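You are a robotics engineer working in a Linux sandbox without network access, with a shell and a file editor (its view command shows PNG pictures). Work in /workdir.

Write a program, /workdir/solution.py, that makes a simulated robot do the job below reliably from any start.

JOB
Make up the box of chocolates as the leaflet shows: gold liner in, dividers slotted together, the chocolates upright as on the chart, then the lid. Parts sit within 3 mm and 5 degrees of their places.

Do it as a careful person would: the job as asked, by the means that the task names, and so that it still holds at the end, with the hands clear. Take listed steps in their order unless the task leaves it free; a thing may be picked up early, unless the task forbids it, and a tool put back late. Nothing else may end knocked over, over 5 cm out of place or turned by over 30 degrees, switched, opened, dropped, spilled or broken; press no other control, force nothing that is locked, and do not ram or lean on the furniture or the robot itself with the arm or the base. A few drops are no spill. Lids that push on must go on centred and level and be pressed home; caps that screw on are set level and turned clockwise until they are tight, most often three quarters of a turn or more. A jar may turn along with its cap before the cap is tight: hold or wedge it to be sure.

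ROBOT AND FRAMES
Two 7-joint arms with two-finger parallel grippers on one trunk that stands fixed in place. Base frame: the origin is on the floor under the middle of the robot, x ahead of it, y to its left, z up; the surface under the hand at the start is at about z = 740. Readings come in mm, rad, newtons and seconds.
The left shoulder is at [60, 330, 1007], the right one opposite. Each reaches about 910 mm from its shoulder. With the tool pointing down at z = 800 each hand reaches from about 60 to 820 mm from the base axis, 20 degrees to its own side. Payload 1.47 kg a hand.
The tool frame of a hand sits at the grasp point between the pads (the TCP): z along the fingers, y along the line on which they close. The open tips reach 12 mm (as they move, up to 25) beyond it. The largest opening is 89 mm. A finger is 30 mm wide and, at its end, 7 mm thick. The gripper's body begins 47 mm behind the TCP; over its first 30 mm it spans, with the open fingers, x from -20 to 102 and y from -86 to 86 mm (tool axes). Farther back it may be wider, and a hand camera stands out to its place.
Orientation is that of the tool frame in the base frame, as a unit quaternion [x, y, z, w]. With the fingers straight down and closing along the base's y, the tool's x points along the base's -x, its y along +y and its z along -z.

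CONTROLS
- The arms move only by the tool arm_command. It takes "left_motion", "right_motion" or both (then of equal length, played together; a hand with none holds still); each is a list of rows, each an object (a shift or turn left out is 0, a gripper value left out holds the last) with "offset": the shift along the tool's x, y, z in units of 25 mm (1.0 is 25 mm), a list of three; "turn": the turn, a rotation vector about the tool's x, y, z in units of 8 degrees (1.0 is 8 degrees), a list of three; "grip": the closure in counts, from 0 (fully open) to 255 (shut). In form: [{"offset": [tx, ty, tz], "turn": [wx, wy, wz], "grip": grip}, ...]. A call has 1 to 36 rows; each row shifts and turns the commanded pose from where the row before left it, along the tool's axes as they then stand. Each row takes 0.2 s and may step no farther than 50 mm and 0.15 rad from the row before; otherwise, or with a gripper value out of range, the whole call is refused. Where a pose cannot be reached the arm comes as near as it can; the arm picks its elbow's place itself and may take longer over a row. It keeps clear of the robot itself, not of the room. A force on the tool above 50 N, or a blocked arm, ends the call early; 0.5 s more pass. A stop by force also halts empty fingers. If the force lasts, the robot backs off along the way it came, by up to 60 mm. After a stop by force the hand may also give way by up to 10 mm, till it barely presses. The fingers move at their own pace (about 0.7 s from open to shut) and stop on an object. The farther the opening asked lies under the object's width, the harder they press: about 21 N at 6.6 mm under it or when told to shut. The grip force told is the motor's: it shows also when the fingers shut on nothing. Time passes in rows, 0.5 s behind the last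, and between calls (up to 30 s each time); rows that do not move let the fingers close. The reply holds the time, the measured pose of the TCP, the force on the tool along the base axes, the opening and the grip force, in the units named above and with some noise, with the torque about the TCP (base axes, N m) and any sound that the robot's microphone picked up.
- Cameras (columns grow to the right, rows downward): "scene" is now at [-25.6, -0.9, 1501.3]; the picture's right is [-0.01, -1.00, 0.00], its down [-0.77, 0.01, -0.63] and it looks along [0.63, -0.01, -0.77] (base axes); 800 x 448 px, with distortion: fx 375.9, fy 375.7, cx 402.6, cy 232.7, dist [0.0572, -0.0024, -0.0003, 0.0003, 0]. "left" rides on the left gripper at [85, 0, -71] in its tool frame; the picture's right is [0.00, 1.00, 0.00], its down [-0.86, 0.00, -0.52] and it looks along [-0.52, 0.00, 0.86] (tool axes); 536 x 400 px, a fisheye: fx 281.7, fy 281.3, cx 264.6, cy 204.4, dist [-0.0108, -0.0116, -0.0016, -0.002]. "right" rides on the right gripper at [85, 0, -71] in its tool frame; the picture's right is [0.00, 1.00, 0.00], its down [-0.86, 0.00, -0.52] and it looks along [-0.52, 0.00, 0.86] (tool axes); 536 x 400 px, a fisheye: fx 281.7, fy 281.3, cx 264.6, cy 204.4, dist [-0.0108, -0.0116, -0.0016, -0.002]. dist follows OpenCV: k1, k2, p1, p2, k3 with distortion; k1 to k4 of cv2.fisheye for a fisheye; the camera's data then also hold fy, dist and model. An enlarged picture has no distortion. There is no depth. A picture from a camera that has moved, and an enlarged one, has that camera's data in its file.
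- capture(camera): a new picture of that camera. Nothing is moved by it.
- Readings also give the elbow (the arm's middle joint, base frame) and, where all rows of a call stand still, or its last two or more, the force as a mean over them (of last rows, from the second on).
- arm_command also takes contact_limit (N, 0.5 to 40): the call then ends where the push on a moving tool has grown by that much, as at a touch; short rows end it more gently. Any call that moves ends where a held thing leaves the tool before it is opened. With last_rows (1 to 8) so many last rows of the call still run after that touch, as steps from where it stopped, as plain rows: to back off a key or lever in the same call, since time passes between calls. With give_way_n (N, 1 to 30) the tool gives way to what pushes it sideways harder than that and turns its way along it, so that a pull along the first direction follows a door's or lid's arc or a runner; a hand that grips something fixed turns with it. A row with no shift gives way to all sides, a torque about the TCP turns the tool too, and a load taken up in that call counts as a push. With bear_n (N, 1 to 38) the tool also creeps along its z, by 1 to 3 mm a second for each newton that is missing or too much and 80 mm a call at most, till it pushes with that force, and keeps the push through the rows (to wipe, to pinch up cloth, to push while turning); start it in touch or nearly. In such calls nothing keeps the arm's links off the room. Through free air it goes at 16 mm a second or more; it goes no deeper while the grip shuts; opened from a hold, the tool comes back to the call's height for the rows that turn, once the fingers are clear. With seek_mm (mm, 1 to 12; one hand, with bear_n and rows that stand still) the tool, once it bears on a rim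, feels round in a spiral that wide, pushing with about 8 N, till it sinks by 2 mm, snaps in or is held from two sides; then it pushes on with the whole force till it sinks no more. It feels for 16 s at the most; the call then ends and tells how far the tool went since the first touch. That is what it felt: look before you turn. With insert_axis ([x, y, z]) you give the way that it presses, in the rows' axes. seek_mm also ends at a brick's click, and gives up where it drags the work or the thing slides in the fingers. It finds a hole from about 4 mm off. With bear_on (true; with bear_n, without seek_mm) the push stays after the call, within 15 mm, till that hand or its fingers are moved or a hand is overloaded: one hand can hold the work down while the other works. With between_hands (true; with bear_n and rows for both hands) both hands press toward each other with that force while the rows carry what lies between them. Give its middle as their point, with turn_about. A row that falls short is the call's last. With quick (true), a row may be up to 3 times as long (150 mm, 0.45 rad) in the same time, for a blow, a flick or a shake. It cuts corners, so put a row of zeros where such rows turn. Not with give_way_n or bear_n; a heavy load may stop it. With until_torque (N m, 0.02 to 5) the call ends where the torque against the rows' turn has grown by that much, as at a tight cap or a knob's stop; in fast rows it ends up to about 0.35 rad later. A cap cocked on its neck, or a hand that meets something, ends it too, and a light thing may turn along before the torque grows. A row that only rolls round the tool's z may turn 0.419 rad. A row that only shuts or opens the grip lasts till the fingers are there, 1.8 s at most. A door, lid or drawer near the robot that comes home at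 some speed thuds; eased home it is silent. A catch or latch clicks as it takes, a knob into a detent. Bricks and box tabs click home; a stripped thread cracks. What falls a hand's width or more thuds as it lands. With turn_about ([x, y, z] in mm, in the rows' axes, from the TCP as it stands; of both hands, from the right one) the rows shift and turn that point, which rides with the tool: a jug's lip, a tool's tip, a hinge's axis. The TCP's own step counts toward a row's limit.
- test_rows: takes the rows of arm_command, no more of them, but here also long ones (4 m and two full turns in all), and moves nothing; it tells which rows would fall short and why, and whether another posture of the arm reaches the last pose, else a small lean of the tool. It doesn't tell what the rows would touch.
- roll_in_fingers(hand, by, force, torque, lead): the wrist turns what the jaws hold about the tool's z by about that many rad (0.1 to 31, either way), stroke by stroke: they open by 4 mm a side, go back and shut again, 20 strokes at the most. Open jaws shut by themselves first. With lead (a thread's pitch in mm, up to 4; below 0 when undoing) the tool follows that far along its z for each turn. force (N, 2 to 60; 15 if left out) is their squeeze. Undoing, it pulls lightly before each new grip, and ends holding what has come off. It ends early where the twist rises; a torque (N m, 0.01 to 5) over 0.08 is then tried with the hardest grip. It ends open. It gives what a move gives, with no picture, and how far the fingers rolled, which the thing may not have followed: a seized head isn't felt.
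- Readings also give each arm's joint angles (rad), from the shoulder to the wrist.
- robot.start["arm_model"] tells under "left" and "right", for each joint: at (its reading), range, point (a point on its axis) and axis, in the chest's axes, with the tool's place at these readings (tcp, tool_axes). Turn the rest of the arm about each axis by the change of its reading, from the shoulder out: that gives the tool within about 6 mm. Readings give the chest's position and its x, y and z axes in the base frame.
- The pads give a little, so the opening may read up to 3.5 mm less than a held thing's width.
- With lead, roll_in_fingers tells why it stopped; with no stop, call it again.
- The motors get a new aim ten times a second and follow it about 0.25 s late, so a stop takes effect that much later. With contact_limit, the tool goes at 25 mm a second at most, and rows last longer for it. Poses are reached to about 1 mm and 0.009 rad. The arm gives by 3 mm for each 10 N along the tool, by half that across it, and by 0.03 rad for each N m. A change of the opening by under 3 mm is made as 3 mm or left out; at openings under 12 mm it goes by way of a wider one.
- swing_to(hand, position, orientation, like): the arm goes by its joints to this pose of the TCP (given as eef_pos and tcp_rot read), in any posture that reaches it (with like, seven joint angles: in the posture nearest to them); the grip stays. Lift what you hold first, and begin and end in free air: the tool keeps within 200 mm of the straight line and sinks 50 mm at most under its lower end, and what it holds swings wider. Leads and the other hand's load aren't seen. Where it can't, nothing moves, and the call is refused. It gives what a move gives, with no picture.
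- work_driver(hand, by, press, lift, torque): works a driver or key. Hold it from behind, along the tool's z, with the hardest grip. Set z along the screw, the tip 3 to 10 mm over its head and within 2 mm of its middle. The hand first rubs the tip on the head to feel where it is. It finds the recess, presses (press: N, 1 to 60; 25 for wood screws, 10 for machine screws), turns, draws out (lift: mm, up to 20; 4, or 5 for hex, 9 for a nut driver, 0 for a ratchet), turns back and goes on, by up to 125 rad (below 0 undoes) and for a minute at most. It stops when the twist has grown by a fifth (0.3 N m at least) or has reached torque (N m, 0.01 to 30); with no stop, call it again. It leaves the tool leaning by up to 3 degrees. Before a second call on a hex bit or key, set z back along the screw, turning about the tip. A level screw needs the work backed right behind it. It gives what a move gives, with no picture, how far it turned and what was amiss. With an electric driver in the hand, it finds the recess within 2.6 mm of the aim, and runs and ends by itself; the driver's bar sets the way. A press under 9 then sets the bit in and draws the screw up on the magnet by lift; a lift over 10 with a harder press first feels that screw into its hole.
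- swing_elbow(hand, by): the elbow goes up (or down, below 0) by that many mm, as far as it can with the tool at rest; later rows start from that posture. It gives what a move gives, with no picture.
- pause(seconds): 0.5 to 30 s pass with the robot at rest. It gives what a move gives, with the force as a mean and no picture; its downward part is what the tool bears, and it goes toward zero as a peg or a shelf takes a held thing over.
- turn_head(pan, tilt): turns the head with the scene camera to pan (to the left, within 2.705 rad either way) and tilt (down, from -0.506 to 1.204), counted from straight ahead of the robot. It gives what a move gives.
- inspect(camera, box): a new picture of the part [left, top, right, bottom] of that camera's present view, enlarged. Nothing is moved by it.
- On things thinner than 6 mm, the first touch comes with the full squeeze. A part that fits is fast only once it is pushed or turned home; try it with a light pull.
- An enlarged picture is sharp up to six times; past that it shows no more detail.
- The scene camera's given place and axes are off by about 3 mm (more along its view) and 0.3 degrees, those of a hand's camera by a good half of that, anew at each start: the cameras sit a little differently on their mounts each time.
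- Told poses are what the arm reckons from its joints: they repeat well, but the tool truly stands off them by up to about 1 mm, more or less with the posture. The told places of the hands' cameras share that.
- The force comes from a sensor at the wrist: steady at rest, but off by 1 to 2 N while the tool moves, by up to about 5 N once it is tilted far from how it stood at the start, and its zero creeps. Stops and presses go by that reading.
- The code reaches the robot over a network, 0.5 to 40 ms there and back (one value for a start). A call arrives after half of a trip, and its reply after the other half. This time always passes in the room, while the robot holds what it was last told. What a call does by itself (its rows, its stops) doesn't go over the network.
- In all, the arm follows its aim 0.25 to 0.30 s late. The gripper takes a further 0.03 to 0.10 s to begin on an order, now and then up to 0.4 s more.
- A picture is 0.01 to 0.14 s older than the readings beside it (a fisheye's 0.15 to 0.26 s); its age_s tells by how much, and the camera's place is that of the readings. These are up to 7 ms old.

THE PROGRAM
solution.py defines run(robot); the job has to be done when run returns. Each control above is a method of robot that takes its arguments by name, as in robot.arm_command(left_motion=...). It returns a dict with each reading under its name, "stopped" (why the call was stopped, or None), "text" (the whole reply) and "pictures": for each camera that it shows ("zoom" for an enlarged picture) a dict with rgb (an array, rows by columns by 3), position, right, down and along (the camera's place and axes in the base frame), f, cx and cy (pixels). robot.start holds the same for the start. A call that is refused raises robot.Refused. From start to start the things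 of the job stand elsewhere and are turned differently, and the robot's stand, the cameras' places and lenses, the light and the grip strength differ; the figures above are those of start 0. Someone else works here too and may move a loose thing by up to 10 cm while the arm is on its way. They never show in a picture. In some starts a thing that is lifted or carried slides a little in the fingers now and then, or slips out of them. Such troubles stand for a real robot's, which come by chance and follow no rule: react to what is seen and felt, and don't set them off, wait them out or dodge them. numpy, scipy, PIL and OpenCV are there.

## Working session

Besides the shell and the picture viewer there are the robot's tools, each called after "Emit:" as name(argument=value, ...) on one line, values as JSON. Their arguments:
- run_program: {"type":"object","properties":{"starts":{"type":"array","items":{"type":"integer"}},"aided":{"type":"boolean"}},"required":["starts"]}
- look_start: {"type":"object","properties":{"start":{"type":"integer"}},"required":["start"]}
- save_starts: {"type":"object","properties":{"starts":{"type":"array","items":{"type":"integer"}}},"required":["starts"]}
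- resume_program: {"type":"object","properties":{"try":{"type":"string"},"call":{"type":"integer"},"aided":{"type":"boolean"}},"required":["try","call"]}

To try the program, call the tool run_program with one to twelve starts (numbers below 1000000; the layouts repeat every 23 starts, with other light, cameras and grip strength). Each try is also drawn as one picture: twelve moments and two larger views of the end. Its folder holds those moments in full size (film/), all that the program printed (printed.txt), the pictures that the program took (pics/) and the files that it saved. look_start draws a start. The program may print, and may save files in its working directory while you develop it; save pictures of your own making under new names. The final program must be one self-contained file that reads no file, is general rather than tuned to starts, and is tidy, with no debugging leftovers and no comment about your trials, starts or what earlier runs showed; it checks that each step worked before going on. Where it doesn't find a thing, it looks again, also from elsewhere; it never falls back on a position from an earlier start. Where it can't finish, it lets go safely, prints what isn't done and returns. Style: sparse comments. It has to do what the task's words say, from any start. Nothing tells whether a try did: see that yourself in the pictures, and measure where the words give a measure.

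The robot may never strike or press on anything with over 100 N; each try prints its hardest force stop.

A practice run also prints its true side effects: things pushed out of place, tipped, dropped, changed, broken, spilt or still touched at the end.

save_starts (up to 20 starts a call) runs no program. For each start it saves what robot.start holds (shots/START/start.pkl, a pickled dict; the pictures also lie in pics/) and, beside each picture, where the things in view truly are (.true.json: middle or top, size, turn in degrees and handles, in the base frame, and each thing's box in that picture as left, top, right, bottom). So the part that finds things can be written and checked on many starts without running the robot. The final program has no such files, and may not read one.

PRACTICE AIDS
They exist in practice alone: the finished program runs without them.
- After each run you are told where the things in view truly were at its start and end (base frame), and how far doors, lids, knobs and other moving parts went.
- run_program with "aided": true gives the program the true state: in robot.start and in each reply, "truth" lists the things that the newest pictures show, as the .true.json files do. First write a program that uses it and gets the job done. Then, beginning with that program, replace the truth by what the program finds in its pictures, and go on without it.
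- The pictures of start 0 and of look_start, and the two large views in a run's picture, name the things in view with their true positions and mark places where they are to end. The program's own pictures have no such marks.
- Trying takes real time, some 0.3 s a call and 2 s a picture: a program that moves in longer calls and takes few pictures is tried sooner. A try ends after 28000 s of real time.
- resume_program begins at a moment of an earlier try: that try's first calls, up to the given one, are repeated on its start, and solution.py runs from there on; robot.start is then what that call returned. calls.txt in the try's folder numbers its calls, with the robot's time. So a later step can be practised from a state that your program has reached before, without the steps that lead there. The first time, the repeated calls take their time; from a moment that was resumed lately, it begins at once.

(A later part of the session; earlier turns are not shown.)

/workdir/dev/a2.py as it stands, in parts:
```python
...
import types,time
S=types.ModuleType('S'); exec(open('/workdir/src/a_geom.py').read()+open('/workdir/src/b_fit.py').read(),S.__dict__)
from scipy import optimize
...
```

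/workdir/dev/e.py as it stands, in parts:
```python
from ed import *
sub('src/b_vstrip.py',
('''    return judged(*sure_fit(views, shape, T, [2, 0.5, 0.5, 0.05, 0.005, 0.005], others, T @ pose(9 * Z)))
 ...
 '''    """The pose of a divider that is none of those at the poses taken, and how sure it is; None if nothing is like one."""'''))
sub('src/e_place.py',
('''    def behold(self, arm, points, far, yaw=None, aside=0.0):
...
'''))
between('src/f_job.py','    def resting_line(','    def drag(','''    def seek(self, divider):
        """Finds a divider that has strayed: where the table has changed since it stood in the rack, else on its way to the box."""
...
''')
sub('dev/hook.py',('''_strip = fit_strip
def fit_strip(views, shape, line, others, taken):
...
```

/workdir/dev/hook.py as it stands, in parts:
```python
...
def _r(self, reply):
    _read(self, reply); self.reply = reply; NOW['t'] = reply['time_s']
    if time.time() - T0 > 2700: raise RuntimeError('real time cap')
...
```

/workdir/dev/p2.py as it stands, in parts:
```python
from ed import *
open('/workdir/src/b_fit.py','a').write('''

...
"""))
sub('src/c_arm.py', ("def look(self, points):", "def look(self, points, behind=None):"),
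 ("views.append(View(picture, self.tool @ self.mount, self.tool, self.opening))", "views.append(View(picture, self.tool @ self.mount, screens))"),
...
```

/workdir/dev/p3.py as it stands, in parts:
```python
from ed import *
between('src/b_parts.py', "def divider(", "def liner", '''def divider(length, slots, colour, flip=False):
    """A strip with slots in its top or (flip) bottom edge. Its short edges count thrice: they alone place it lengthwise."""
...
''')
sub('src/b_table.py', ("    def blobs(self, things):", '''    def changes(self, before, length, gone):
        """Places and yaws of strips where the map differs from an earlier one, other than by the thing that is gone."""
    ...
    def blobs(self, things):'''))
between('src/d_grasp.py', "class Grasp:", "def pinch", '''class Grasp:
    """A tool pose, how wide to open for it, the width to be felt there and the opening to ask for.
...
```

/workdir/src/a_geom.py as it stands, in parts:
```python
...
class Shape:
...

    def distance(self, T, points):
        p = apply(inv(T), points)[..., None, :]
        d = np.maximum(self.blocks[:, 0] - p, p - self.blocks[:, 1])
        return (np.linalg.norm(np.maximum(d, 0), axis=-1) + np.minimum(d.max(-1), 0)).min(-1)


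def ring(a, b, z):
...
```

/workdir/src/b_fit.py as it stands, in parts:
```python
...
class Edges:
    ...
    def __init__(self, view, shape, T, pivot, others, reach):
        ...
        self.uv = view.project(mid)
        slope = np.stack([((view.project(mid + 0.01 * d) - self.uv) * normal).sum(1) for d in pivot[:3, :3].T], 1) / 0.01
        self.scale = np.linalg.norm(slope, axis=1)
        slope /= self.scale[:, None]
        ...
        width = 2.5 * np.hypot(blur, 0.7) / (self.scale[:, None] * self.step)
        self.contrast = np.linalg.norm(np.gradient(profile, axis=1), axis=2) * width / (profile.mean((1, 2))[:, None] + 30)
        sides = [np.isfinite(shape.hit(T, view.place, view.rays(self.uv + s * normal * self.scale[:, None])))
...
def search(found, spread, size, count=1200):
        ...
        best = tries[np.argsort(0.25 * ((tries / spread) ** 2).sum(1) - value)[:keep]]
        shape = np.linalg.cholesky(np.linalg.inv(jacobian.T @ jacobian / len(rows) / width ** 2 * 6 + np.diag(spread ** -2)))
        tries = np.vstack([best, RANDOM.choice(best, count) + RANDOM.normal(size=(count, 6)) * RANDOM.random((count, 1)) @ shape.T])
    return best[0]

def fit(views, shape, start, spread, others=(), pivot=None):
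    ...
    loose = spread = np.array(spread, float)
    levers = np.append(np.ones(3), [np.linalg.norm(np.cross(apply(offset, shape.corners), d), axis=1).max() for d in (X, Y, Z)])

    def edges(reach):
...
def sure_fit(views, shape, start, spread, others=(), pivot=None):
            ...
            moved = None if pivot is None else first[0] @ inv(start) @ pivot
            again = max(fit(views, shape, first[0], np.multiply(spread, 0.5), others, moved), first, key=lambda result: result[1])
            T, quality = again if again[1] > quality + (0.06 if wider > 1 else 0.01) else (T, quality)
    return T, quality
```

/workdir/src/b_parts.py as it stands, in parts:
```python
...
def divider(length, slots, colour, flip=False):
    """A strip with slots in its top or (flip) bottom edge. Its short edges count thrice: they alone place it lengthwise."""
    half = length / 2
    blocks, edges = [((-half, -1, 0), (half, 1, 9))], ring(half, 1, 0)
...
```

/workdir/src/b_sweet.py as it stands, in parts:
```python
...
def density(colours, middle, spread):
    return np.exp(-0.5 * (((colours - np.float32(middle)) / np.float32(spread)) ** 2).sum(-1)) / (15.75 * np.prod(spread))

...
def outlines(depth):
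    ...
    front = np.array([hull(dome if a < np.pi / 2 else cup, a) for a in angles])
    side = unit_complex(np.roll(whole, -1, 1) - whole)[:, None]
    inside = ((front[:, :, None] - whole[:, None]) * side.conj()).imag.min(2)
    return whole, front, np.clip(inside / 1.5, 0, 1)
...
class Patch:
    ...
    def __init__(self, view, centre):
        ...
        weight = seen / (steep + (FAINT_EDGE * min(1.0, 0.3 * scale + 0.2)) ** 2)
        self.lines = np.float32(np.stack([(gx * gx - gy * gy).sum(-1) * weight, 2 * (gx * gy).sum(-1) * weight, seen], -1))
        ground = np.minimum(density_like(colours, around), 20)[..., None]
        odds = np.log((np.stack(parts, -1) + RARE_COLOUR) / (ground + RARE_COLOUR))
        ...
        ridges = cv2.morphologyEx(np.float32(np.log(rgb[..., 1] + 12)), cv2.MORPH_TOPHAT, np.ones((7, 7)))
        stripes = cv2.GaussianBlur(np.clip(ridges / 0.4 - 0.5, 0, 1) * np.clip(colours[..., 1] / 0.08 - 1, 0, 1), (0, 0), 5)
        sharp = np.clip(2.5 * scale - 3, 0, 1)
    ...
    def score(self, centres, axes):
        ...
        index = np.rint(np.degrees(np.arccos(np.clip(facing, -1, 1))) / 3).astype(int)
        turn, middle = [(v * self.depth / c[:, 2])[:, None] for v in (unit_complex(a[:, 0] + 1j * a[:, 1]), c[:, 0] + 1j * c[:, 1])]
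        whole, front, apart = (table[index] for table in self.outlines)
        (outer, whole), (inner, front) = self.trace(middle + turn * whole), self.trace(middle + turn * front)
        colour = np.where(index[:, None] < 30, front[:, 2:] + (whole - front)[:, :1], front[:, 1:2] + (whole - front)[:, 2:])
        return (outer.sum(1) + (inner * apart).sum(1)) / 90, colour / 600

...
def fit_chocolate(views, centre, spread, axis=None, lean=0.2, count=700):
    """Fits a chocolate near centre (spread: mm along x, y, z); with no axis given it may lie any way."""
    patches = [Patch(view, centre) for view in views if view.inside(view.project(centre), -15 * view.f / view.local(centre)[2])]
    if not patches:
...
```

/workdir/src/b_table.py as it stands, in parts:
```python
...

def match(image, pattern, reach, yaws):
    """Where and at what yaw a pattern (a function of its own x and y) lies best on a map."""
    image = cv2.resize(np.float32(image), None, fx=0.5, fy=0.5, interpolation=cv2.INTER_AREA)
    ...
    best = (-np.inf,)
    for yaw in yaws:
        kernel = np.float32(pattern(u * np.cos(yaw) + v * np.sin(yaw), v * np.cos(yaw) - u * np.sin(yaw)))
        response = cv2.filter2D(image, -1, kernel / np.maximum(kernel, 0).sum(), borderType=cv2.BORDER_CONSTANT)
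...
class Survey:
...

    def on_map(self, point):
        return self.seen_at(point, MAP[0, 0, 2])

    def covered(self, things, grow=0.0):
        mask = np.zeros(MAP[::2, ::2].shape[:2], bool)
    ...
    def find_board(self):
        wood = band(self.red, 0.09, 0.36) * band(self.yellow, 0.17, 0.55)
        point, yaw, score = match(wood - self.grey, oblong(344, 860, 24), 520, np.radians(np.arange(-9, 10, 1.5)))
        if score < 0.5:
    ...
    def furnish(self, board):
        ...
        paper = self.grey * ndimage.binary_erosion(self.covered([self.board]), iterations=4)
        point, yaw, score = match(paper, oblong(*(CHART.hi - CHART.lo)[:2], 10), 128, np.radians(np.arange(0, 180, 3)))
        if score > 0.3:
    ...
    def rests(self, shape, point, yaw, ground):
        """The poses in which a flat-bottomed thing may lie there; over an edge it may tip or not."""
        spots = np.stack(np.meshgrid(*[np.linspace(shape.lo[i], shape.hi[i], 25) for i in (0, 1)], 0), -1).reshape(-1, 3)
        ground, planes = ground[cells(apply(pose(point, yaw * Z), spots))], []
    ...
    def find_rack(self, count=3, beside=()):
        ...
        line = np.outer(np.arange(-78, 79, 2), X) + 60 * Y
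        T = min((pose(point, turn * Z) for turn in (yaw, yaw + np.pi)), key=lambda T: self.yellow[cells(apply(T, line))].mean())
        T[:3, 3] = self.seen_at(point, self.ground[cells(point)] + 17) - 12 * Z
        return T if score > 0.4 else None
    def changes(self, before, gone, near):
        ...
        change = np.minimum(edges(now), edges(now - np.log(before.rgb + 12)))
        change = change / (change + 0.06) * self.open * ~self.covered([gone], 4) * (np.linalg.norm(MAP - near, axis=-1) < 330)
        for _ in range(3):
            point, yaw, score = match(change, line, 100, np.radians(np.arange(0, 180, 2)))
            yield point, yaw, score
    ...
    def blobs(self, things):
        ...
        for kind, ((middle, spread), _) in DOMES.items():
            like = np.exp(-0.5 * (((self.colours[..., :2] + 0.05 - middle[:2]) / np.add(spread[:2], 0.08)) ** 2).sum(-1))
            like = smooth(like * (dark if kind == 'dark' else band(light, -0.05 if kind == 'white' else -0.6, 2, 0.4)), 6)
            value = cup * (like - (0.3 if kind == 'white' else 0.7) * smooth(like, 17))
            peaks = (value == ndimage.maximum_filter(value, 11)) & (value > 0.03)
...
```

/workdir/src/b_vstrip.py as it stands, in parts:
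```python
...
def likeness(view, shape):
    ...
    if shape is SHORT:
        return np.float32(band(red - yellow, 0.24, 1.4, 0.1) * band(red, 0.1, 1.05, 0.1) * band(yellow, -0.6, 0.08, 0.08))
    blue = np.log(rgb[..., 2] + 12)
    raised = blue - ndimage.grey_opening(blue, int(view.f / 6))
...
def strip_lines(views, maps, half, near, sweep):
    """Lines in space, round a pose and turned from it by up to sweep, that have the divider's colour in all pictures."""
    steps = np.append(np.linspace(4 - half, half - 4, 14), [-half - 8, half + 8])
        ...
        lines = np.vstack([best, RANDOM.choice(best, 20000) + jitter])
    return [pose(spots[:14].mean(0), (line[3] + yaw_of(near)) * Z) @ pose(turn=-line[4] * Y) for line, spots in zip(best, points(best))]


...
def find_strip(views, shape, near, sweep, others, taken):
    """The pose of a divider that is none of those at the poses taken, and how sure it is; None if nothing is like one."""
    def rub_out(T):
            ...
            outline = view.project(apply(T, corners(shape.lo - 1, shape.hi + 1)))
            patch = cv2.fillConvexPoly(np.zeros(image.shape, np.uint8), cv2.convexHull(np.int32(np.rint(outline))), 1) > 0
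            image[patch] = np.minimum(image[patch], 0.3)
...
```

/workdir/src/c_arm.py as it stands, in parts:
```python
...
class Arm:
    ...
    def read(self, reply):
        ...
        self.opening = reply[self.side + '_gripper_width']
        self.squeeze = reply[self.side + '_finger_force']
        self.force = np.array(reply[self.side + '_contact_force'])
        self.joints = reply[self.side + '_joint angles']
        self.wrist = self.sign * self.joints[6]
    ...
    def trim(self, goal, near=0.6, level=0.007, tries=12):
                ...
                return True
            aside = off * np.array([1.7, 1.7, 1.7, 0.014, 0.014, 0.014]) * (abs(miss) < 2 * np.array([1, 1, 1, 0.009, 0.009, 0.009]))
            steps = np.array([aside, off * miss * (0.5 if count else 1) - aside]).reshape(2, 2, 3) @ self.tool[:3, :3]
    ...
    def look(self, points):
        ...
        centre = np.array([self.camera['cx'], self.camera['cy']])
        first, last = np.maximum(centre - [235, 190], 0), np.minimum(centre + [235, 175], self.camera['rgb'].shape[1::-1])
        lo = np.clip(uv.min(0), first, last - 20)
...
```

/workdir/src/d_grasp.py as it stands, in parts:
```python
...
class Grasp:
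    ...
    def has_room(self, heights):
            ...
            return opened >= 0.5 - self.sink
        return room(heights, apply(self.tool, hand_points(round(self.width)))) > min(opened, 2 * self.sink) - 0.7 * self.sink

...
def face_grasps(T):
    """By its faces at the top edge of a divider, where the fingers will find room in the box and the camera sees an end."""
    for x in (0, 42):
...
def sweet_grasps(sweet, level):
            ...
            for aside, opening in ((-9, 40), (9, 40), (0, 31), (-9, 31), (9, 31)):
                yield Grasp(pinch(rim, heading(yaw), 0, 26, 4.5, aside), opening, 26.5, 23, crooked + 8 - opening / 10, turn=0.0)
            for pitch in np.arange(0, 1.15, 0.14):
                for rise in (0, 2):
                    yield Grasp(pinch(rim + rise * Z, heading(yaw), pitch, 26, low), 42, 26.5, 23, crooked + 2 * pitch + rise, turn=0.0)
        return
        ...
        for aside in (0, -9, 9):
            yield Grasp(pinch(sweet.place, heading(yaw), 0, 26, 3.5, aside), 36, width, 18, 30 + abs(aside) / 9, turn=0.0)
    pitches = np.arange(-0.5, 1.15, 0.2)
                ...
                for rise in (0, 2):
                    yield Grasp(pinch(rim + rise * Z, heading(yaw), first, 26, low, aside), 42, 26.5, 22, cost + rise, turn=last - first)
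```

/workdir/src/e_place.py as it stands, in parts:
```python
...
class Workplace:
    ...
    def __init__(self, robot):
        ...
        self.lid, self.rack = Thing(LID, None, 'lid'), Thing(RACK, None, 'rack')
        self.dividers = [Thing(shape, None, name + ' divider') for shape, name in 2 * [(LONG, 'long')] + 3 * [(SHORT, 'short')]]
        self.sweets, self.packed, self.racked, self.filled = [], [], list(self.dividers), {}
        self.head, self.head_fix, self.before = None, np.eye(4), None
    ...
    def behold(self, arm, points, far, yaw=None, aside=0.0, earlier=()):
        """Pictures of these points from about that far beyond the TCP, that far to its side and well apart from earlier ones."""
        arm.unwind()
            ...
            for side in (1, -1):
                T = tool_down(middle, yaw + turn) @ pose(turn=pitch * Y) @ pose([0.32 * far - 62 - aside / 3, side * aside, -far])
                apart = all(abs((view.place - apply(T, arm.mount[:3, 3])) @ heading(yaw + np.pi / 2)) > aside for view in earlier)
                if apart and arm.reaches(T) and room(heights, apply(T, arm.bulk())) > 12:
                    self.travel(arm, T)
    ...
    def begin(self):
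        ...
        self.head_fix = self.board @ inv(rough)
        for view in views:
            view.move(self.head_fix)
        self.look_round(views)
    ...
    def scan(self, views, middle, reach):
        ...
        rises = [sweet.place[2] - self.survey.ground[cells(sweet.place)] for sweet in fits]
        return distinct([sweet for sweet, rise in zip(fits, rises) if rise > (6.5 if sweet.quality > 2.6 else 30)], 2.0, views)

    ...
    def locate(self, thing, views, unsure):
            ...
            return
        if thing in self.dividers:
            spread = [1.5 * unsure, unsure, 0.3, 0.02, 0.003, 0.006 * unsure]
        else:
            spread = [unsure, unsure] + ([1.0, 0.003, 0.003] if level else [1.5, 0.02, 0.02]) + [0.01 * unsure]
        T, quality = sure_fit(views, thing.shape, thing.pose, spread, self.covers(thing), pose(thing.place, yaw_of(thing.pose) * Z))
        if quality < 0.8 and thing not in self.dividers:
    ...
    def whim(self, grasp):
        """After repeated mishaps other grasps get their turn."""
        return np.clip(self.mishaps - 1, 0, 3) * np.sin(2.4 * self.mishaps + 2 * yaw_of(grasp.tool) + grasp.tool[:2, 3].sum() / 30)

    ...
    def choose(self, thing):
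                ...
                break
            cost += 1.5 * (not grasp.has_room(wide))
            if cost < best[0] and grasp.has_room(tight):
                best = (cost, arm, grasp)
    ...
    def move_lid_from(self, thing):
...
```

```bash
cd /workdir; cp solution.py /tmp/before_wrap.py; cd dev; cat > wrap1.py <<'E'
from ed import *
sub('src/a_geom.py',
('''
    def distance(self, T, points):
        p = apply(inv(T), points)[..., None, :]
        d = np.maximum(self.blocks[:, 0] - p, p - self.blocks[:, 1])
        return (np.linalg.norm(np.maximum(d, 0), axis=-1) + np.minimum(d.max(-1), 0)).min(-1)
''', ''))
sub('src/b_fit.py',
("* normal).sum(1) for d in pivot[:3, :3].T], 1) / 0.01", "* normal).sum(1)\n                          for d in pivot[:3, :3].T], 1) / 0.01"),
("self.contrast = np.linalg.norm(np.gradient(profile, axis=1), axis=2) * width / (profile.mean((1, 2))[:, None] + 30)",
 "self.contrast = (np.linalg.norm(np.gradient(profile, axis=1), axis=2) * width\n                         / (profile.mean((1, 2))[:, None] + 30))"),
("""        shape = np.linalg.cholesky(np.linalg.inv(jacobian.T @ jacobian / len(rows) / width ** 2 * 6 + np.diag(spread ** -2)))
        tries = np.vstack([best, RANDOM.choice(best, count) + RANDOM.normal(size=(count, 6)) * RANDOM.random((count, 1)) @ shape.T])
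""", """        shape = np.linalg.cholesky(inv(jacobian.T @ jacobian / len(rows) / width ** 2 * 6 + np.diag(spread ** -2)))
        parents = RANDOM.choice(best, count)
        tries = np.vstack([best, parents + RANDOM.normal(size=(count, 6)) * RANDOM.random((count, 1)) @ shape.T])
"""),
("d), axis=1).max() for d in (X, Y, Z)])", "d), axis=1).max()\n                                    for d in (X, Y, Z)])"),
("others, moved), first, key=lambda result: result[1])", "others, moved), first,\n                        key=lambda result: result[1])"),
)
sub('src/b_parts.py',
("A strip with slots in its top or (flip) bottom edge. Its short edges count thrice: they alone place it lengthwise.",
 "A strip with slots in its top or (flip) bottom edge.\n    Its short edges count thrice: they alone place it lengthwise."))
sub('src/b_sweet.py',
("    return np.exp(-0.5 * (((colours - np.float32(middle)) / np.float32(spread)) ** 2).sum(-1)) / (15.75 * np.prod(spread))",
 "    miss = (colours - np.float32(middle)) / np.float32(spread)\n    return np.exp(-0.5 * (miss ** 2).sum(-1)) / (15.75 * np.prod(spread))"),
(".sum(-1) * weight, 2 * (gx * gy).sum(-1) * weight, seen], -1))", ".sum(-1) * weight,\n                                          2 * (gx * gy).sum(-1) * weight, seen], -1))"),
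("        stripes = cv2.GaussianBlur(np.clip(ridges / 0.4 - 0.5, 0, 1) * np.clip(colours[..., 1] / 0.08 - 1, 0, 1), (0, 0), 5)",
 "        stripes = np.clip(ridges / 0.4 - 0.5, 0, 1) * np.clip(colours[..., 1] / 0.08 - 1, 0, 1)\n        stripes = cv2.GaussianBlur(stripes, (0, 0), 5)"),
("[:, None] for v in (unit_complex(a[:, 0]", "[:, None]\n                        for v in (unit_complex(a[:, 0]"),
("(whole - front)[:, :1], front[:, 1:2]", "(whole - front)[:, :1],\n                          front[:, 1:2]"),
("for view in views if view.inside(view.project(centre), -15", "for view in views\n               if view.inside(view.project(centre), -15"),
)
sub('src/b_table.py',
("""    def on_map(self, point):
        return self.seen_at(point, MAP[0, 0, 2])

""", ""),
("        spots = np.stack(np.meshgrid(*[np.linspace(shape.lo[i], shape.hi[i], 25) for i in (0, 1)], 0), -1).reshape(-1, 3)",
 "        spots = np.stack(np.meshgrid(*np.linspace(shape.lo, shape.hi, 25).T[:2], 0), -1).reshape(-1, 3)"),
("def match(image, pattern, reach, yaws):", "def match(image, pattern, reach, yaws=np.arange(0, 180, 3)):"),
("Where and at what yaw a pattern", "Where and at which of the yaws (degrees) a pattern"),
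("    for yaw in yaws:\n", "    for yaw in np.radians(yaws):\n"),
(", np.radians(np.arange(0, 180, 3)))", ")"),
("np.radians(np.arange(-9, 10, 1.5))", "np.arange(-9, 10, 1.5)"),
("np.radians(np.arange(0, 180, 2))", "np.arange(0, 180, 2)"),
("yaw + np.pi)), key=lambda T: self.yellow", "yaw + np.pi)),\n                key=lambda T: self.yellow"),
("        change = change / (change + 0.06) * self.open * ~self.covered([gone], 4) * (np.linalg.norm(MAP - near, axis=-1) < 330)",
 "        within = self.open & ~self.covered([gone], 4) & (np.linalg.norm(MAP - near, axis=-1) < 330)\n        change = change / (change + 0.06) * within"),
("""            like = np.exp(-0.5 * (((self.colours[..., :2] + 0.05 - middle[:2]) / np.add(spread[:2], 0.08)) ** 2).sum(-1))
            like = smooth(like * (dark if kind == 'dark' else band(light, -0.05 if kind == 'white' else -0.6, 2, 0.4)), 6)
""", """            miss = (self.colours[..., :2] + 0.05 - middle[:2]) / np.add(spread[:2], 0.08)
            shade = dark if kind == 'dark' else band(light, -0.05 if kind == 'white' else -0.6, 2, 0.4)
            like = smooth(np.exp(-0.5 * (miss ** 2).sum(-1)) * shade, 6)
"""),
)
sub('src/b_vstrip.py',
("* band(red, 0.1, 1.05, 0.1) * band(yellow, -0.6, 0.08, 0.08))", "* band(red, 0.1, 1.05, 0.1)\n                          * band(yellow, -0.6, 0.08, 0.08))"),
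("Lines in space, round a pose and turned from it by up to sweep, that have the divider's colour in all pictures.",
 "Lines round a pose, turned from it by up to sweep, that have the divider's colour in all pictures."),
("@ pose(turn=-line[4] * Y) for line, spots", "@ pose(turn=-line[4] * Y)\n            for line, spots"),
("The pose of a divider that is none of those at the poses taken, and how sure it is; None if nothing is like one.",
 "The pose (or None) of a divider that is none of those at the poses taken, and how sure it is."),
("            patch = cv2.fillConvexPoly(np.zeros(image.shape, np.uint8), cv2.convexHull(np.int32(np.rint(outline))), 1) > 0",
 "            hull = cv2.convexHull(np.int32(np.rint(outline)))\n            patch = cv2.fillConvexPoly(np.zeros(image.shape, np.uint8), hull, 1) > 0"),
("""            image = 0.8 * cv2.GaussianBlur(cv2.dilate(image, np.ones((int(2 * width) | 1,) * 2)), (0, 0), width / 2) \\
                + 0.2 * cv2.GaussianBlur(image, (0, 0), view.f / 50)
""", """            image = (0.8 * cv2.GaussianBlur(cv2.dilate(image, np.ones((int(2 * width) | 1,) * 2)), (0, 0), width / 2)
                     + 0.2 * cv2.GaussianBlur(image, (0, 0), view.f / 50))
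"""),
)
sub('src/c_arm.py',
("aside = off * np.array([1.7, 1.7, 1.7, 0.014, 0.014, 0.014]) * (abs(miss) < 2 * np.array([1, 1, 1, 0.009, 0.009, 0.009]))",
 "aside = off * np.repeat([1.7, 0.014], 3) * (abs(miss) < np.repeat([2, 0.018], 3))"),
("first, last = np.maximum(centre - [235, 190], 0), np.minimum(centre + [235, 175], self.camera['rgb'].shape[1::-1])",
 "first = np.maximum(centre - [235, 190], 0)\n        last = np.minimum(centre + [235, 175], self.camera['rgb'].shape[1::-1])"),
("        self.squeeze = reply[self.side + '_finger_force']\n        self.force = np.array(reply[self.side + '_contact_force'])\n", ""),
)
sub('src/d_grasp.py',
("        return room(heights, apply(self.tool, hand_points(round(self.width)))) > min(opened, 2 * self.sink) - 0.7 * self.sink",
 "        shut = room(heights, apply(self.tool, hand_points(round(self.width))))\n        return shut > min(opened, 2 * self.sink) - 0.7 * self.sink"),
("By its faces at the top edge of a divider, where the fingers will find room in the box and the camera sees an end.",
 "By a divider's faces at its top edge, where the fingers find room in the box and the camera sees an end."),
("                yield Grasp(pinch(rim, heading(yaw), 0, 26, 4.5, aside), opening, 26.5, 23, crooked + 8 - opening / 10, turn=0.0)",
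 "                tool = pinch(rim, heading(yaw), 0, 26, 4.5, aside)\n                yield Grasp(tool, opening, 26.5, 23, crooked + 8 - opening / 10, turn=0.0)"),
("                    yield Grasp(pinch(rim + rise * Z, heading(yaw), pitch, 26, low), 42, 26.5, 23, crooked + 2 * pitch + rise, turn=0.0)",
 "                    tool = pinch(rim + rise * Z, heading(yaw), pitch, 26, low)\n                    yield Grasp(tool, 42, 26.5, 23, crooked + 2 * pitch + rise, turn=0.0)"),
("            yield Grasp(pinch(sweet.place, heading(yaw), 0, 26, 3.5, aside), 36, width, 18, 30 + abs(aside) / 9, turn=0.0)",
 "            tool = pinch(sweet.place, heading(yaw), 0, 26, 3.5, aside)\n            yield Grasp(tool, 36, width, 18, 30 + abs(aside) / 9, turn=0.0)"),
("                    yield Grasp(pinch(rim + rise * Z, heading(yaw), first, 26, low, aside), 42, 26.5, 22, cost + rise, turn=last - first)",
 "                    tool = pinch(rim + rise * Z, heading(yaw), first, 26, low, aside)\n                    yield Grasp(tool, 42, 26.5, 22, cost + rise, turn=last - first)"),
)
sub('src/e_place.py',
("name + ' divider') for shape, name in 2", "name + ' divider')\n                         for shape, name in 2"),
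("Pictures of these points from about that far beyond the TCP, that far to its side and well apart from earlier ones.",
 "Pictures of points that lie about so far beyond the TCP and to its side, taken apart from earlier ones."),
("""                T = tool_down(middle, yaw + turn) @ pose(turn=pitch * Y) @ pose([0.32 * far - 62 - aside / 3, side * aside, -far])
                apart = all(abs((view.place - apply(T, arm.mount[:3, 3])) @ heading(yaw + np.pi / 2)) > aside for view in earlier)
""", """                back = pose([0.32 * far - 62 - aside / 3, side * aside, -far])
                T = tool_down(middle, yaw + turn) @ pose(turn=pitch * Y) @ back
                eye = apply(T, arm.mount[:3, 3])
                apart = all(abs((view.place - eye) @ heading(yaw + np.pi / 2)) > aside for view in earlier)
"""),
("        return distinct([sweet for sweet, rise in zip(fits, rises) if rise > (6.5 if sweet.quality > 2.6 else 30)], 2.0, views)",
 "        fits = [sweet for sweet, rise in zip(fits, rises) if rise > (6.5 if sweet.quality > 2.6 else 30)]\n        return distinct(fits, 2.0, views)"),
("        T, quality = sure_fit(views, thing.shape, thing.pose, spread, self.covers(thing), pose(thing.place, yaw_of(thing.pose) * Z))",
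 "        pivot = pose(thing.place, yaw_of(thing.pose) * Z)\n        T, quality = sure_fit(views, thing.shape, thing.pose, spread, self.covers(thing), pivot)"),
("        return np.clip(self.mishaps - 1, 0, 3) * np.sin(2.4 * self.mishaps + 2 * yaw_of(grasp.tool) + grasp.tool[:2, 3].sum() / 30)",
 "        phase = 2.4 * self.mishaps + 2 * yaw_of(grasp.tool) + grasp.tool[:2, 3].sum() / 30\n        return np.clip(self.mishaps - 1, 0, 3) * np.sin(phase)"),
("""            if thing in self.dividers:
                spread = [3.0, 0.15, 1.0, 0.002, 0.005, 0.002] if arm.opening < 6 else [1.5, 0.2, 0.7, 0.04, 0.02, 0.002]
""", """            if thing in self.dividers and arm.opening < 6:
                spread = [3.0, 0.15, 1.0, 0.002, 0.005, 0.002]
            elif thing in self.dividers:
                spread = [1.5, 0.2, 0.7, 0.04, 0.02, 0.002]
"""),
)
sub('src/f_job.py',
("        self.liner.pose = pose([*self.liner.place[:2], seat[2, 3]], yaw_of(self.liner.pose) * Z) if self.is_level(self.box) else self.liner.pose",
 "        if self.is_level(self.box):\n            self.liner.pose = pose([*self.liner.place[:2], seat[2, 3]], yaw_of(self.liner.pose) * Z)"),
("Finds a divider that has strayed: where the table has changed since it stood in the rack, else on its way to the box.",
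 "Finds a divider that has strayed: where the table has changed, else on its way from the rack to the box."),
("        last = (0.7, self.lost_at) if divider.pose is None else (1.0, pose(divider.middle - 9 * Z, yaw_of(divider.pose) * Z))",
 "        last = (0.7, self.lost_at)\n        if divider.pose is not None:\n            last = (1.0, pose(divider.middle - 9 * Z, yaw_of(divider.pose) * Z))"),
("np.pi / 2) for share in (0.25, 0.6, 1)]", "np.pi / 2)\n                   for share in (0.25, 0.6, 1)]"),
("Where the fingers have no room beside a lying divider, they press on it and slide it; returns whether they did.",
 "Where the fingers have no room beside a lying divider, they slide it away; returns whether they did."),
("np.cross(Z, along) for a in (0, -30", "np.cross(Z, along)\n                  for a in (0, -30"),
("grasp.has_room(wide) for grasp in grasps):", "grasp.has_room(wide)\n                    for grasp in grasps):"),
("                if arm.reaches(T) and min(room(tight, apply(T, hand_points(0)) + shift * share) for share in (0, 1)) > 0:",
 "                hand = apply(T, hand_points(0))\n                if arm.reaches(T) and min(room(tight, hand), room(tight, hand + shift)) > 0:"),
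("[0].min() for step in APPROACH + [np.eye(4)])", "[0].min()\n                        for step in APPROACH + [np.eye(4)])"),
("tool[2, 2] < 0.3 for arm, tool in tools.items()):", "tool[2, 2] < 0.3\n                       for arm, tool in tools.items()):"),
("                    options.append((grasp.cost + max(15 - clear, 0) / 3 + rise / 30 + 2 * twist, len(options), tools, grasp))",
 "                    cost = grasp.cost + max(15 - clear, 0) / 3 + rise / 30 + 2 * twist\n                    options.append((cost, len(options), tools, grasp))"),
("            if giver.can_go(*self.route(giver, tools[giver])) and taker.can_go(*self.route(taker, first), *rest, tools[taker]):",
 "            if (giver.can_go(*self.route(giver, tools[giver]))\n                    and taker.can_go(*self.route(taker, first), *rest, tools[taker])):"),
("index not in self.filled and arm.stretch(tool_down", "index not in self.filled\n                and arm.stretch(tool_down"),
("            T[2, 3] = apply(self.liner.pose, CELLS[index][1] * [1, 1, 0] + LINER.hi[2] * Z)[2] + tip_reach(arm.opening) + rise",
 "            rim = apply(self.liner.pose, CELLS[index][1] * [1, 1, 0] + LINER.hi[2] * Z)\n            T[2, 3] = rim[2] + tip_reach(arm.opening) + rise"),
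("        return next((i for i in range(len(CELLS)) if (abs(sweet.place - self.cell(i)) < [within, within, 6]).all()), None)",
 "        return next((index for index in range(len(CELLS))\n                     if (abs(sweet.place - self.cell(index)) < [within, within, 6]).all()), None)"),
("Looks into every cell and, if a chocolate is missing, on and round the box. What lies wrong counts as loose.",
 "Looks into every cell and, if a chocolate is missing, on and round the box. What lies wrong is loose."),
("[3, 3, 0.05], Z, 0.01), fit_chocolate(views, self.cell(index), [3, 3, 1.5])]", "[3, 3, 0.05], Z, 0.01),\n                     fit_chocolate(views, self.cell(index), [3, 3, 1.5])]"),
("self.begin), ('setting the box ready'", "self.begin),\n                 ('setting the box ready'"),
("divider, seat) for divider, seat in zip(self.dividers, DIVIDER_SEATS)],", "divider, seat)\n                   for divider, seat in zip(self.dividers, DIVIDER_SEATS)],"),
("('the chocolates', self.pack_chocolates), ('the lid'", "('the chocolates', self.pack_chocolates),\n                 ('the lid'"),
(", arm.opening, arm.squeeze)", ", arm.opening)"),
("self.lid.pose, arm.force)", "self.lid.pose)"),
)
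sub('dev/hook.py',
("    _read(self, reply); self.reply = reply;", "    _read(self, reply); self.squeeze = reply[self.side + '_finger_force']; self.force = np.array(reply[self.side + '_contact_force']); self.reply = reply;"))
E
python3 wrap1.py; cd ..; ./final.sh; awk 'length($0)>120 {print NR": "$0}' solution.py; grep -n "match(" solution.py; grep -n "#" solution.py
```

```text
unused local delivers thing
unused local delivers arm
undefined set()
0
  2185  13829 110715 solution.py
660:def match(image, pattern, reach, yaws=np.arange(0, 180, 3)):
729:        point, yaw, score = match(wood - self.grey, oblong(344, 860, 24), 520, np.arange(-9, 10, 1.5))
740:        point, yaw, score = match(paper, oblong(*(CHART.hi - CHART.lo)[:2], 10), 128)
772:        point, yaw, score = match(image * self.open * ~self.covered(beside), pattern, 132)
787:        point, yaw, score = match(pink * self.open * ~self.covered(beside), barred(count), 92)
807:            point, yaw, score = match(change, line, 100, np.arange(0, 180, 2))
19:# ---------------------------------------------------------------- geometry
80:# ---------------------------------------------------------------- shapes
171:# ---------------------------------------------------------------- pictures
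244:# ---------------------------------------------------------------- fitting a shape's edges to pictures
370:# ---------------------------------------------------------------- the parts
461:# ---------------------------------------------------------------- the pose and kind of a chocolate
463:# Colours as (log red/green, log green/blue, log brightness beside its surroundings), with their spreads.
556:        # Only its cream stripes tell a dark dome from the cup.
632:            # Blurred, one that lies looks much like one that stands, so both stay in the running.
654:# ---------------------------------------------------------------- the table, seen from the head
842:# ---------------------------------------------------------------- a divider that has strayed
955:# ---------------------------------------------------------------- arms
1142:# ---------------------------------------------------------------- ways to take hold
1257:# ---------------------------------------------------------------- finding, fetching and carrying things
1613:            # The pads roll a divider till its faces or its edges lie flat on them.
1675:# ---------------------------------------------------------------- the job
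```

```bash
cd /workdir/dev; python3 - <<'E'
from ed import *
sub('src/f_job.py',
("""            except (Trouble, self.robot.Refused) as trouble:
                self.note('TROUBLE', trouble)
                reason = str(trouble)
""", """            except (Trouble, ValueError, self.robot.Refused) as trouble:
                self.note('TROUBLE', trouble)
                reason = str(trouble)
                print(f'Looking again, as {reason}.')
"""),
("""        except Trouble as trouble:
            print(f'Not done""", """        except Exception as trouble:
            print(f'Not done"""))
E
cd ..; ./final.sh; awk 'length($0)>120 {print NR": "$0}' solution.py; tail -62 solution.py; python3 -c "
import solution as s, numpy as np
a=np.stack(np.meshgrid(*[np.linspace(s.BOX.lo[i], s.BOX.hi[i], 25) for i in (0, 1)], 0), -1).reshape(-1, 3)
b=np.stack(np.meshgrid(*np.linspace(s.BOX.lo, s.BOX.hi, 25).T[:2], 0), -1).reshape(-1, 3)
print(abs(a-b).max())"; rm -rf __pycache__; cp solution.py bak/final_053.py
```

```text
unused local delivers arm
unused local delivers thing
undefined set()
0
  2186  13834 110783 solution.py
            self.stock_known = False
            if self.cell_of(sweet, 14) is not None:
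                self.lift_out(sweet, self.cell_of(sweet, 14))
        self.pack_chocolate(sweet)
        self.failed_at.pop()

    def pack_chocolates(self):
        for _ in range(60):
            self.attempt(self.next_chocolate)
            if len(self.filled) == len(CELLS):
                self.attempt(self.take_stock)
                if len(self.filled) == len(CELLS):
                    return
        raise Trouble("the chocolates don't come right")

    def attempt(self, step, *arguments):
        """Runs a step; after a mishap it looks at the table again and starts the step anew."""
        for count in range(14):
            self.mishaps = count
            self.check_time()
            try:
                if count:
                    self.recover()
                return step(*arguments)
            except (Trouble, ValueError, self.robot.Refused) as trouble:
                reason = str(trouble)
                print(f'Looking again, as {reason}.')
        raise Trouble(reason)

    def put_down(self, arm):
        """Sets down whatever the hand still holds, and takes the hand clear."""
        if arm.holds():
            with contextlib.suppress(Trouble):
                self.lay_down(arm)
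        if arm.holds():
            arm.feel(-Z, arm.tool[2, 3] - TABLE)
            self.let_go(arm)
        arm.load = None
        self.park(arm)

    def work(self):
        steps = [('finding the parts', self.attempt, self.begin),
                 ('setting the box ready', self.attempt, self.station_box),
                 ('the liner', self.attempt, self.fit_liner),
                 *[('a ' + divider.name, self.attempt, self.fit_divider, divider, seat)
                   for divider, seat in zip(self.dividers, DIVIDER_SEATS)],
                 ('the chocolates', self.pack_chocolates),
                 ('the lid', self.attempt, self.fit_lid)]
        try:
            while steps:
                steps[0][1](*steps[0][2:])
                steps.pop(0)
            print('The box is made up.')
        except Exception as trouble:
            print(f'Not done, as {trouble}:', ', '.join(step[0] for step in steps))
        for arm in sorted(self.arms, key=lambda arm: arm.load is None):
            with contextlib.suppress(Trouble, self.robot.Refused):
                self.put_down(arm)


def run(robot):
    Job(robot).work()
0.0
```

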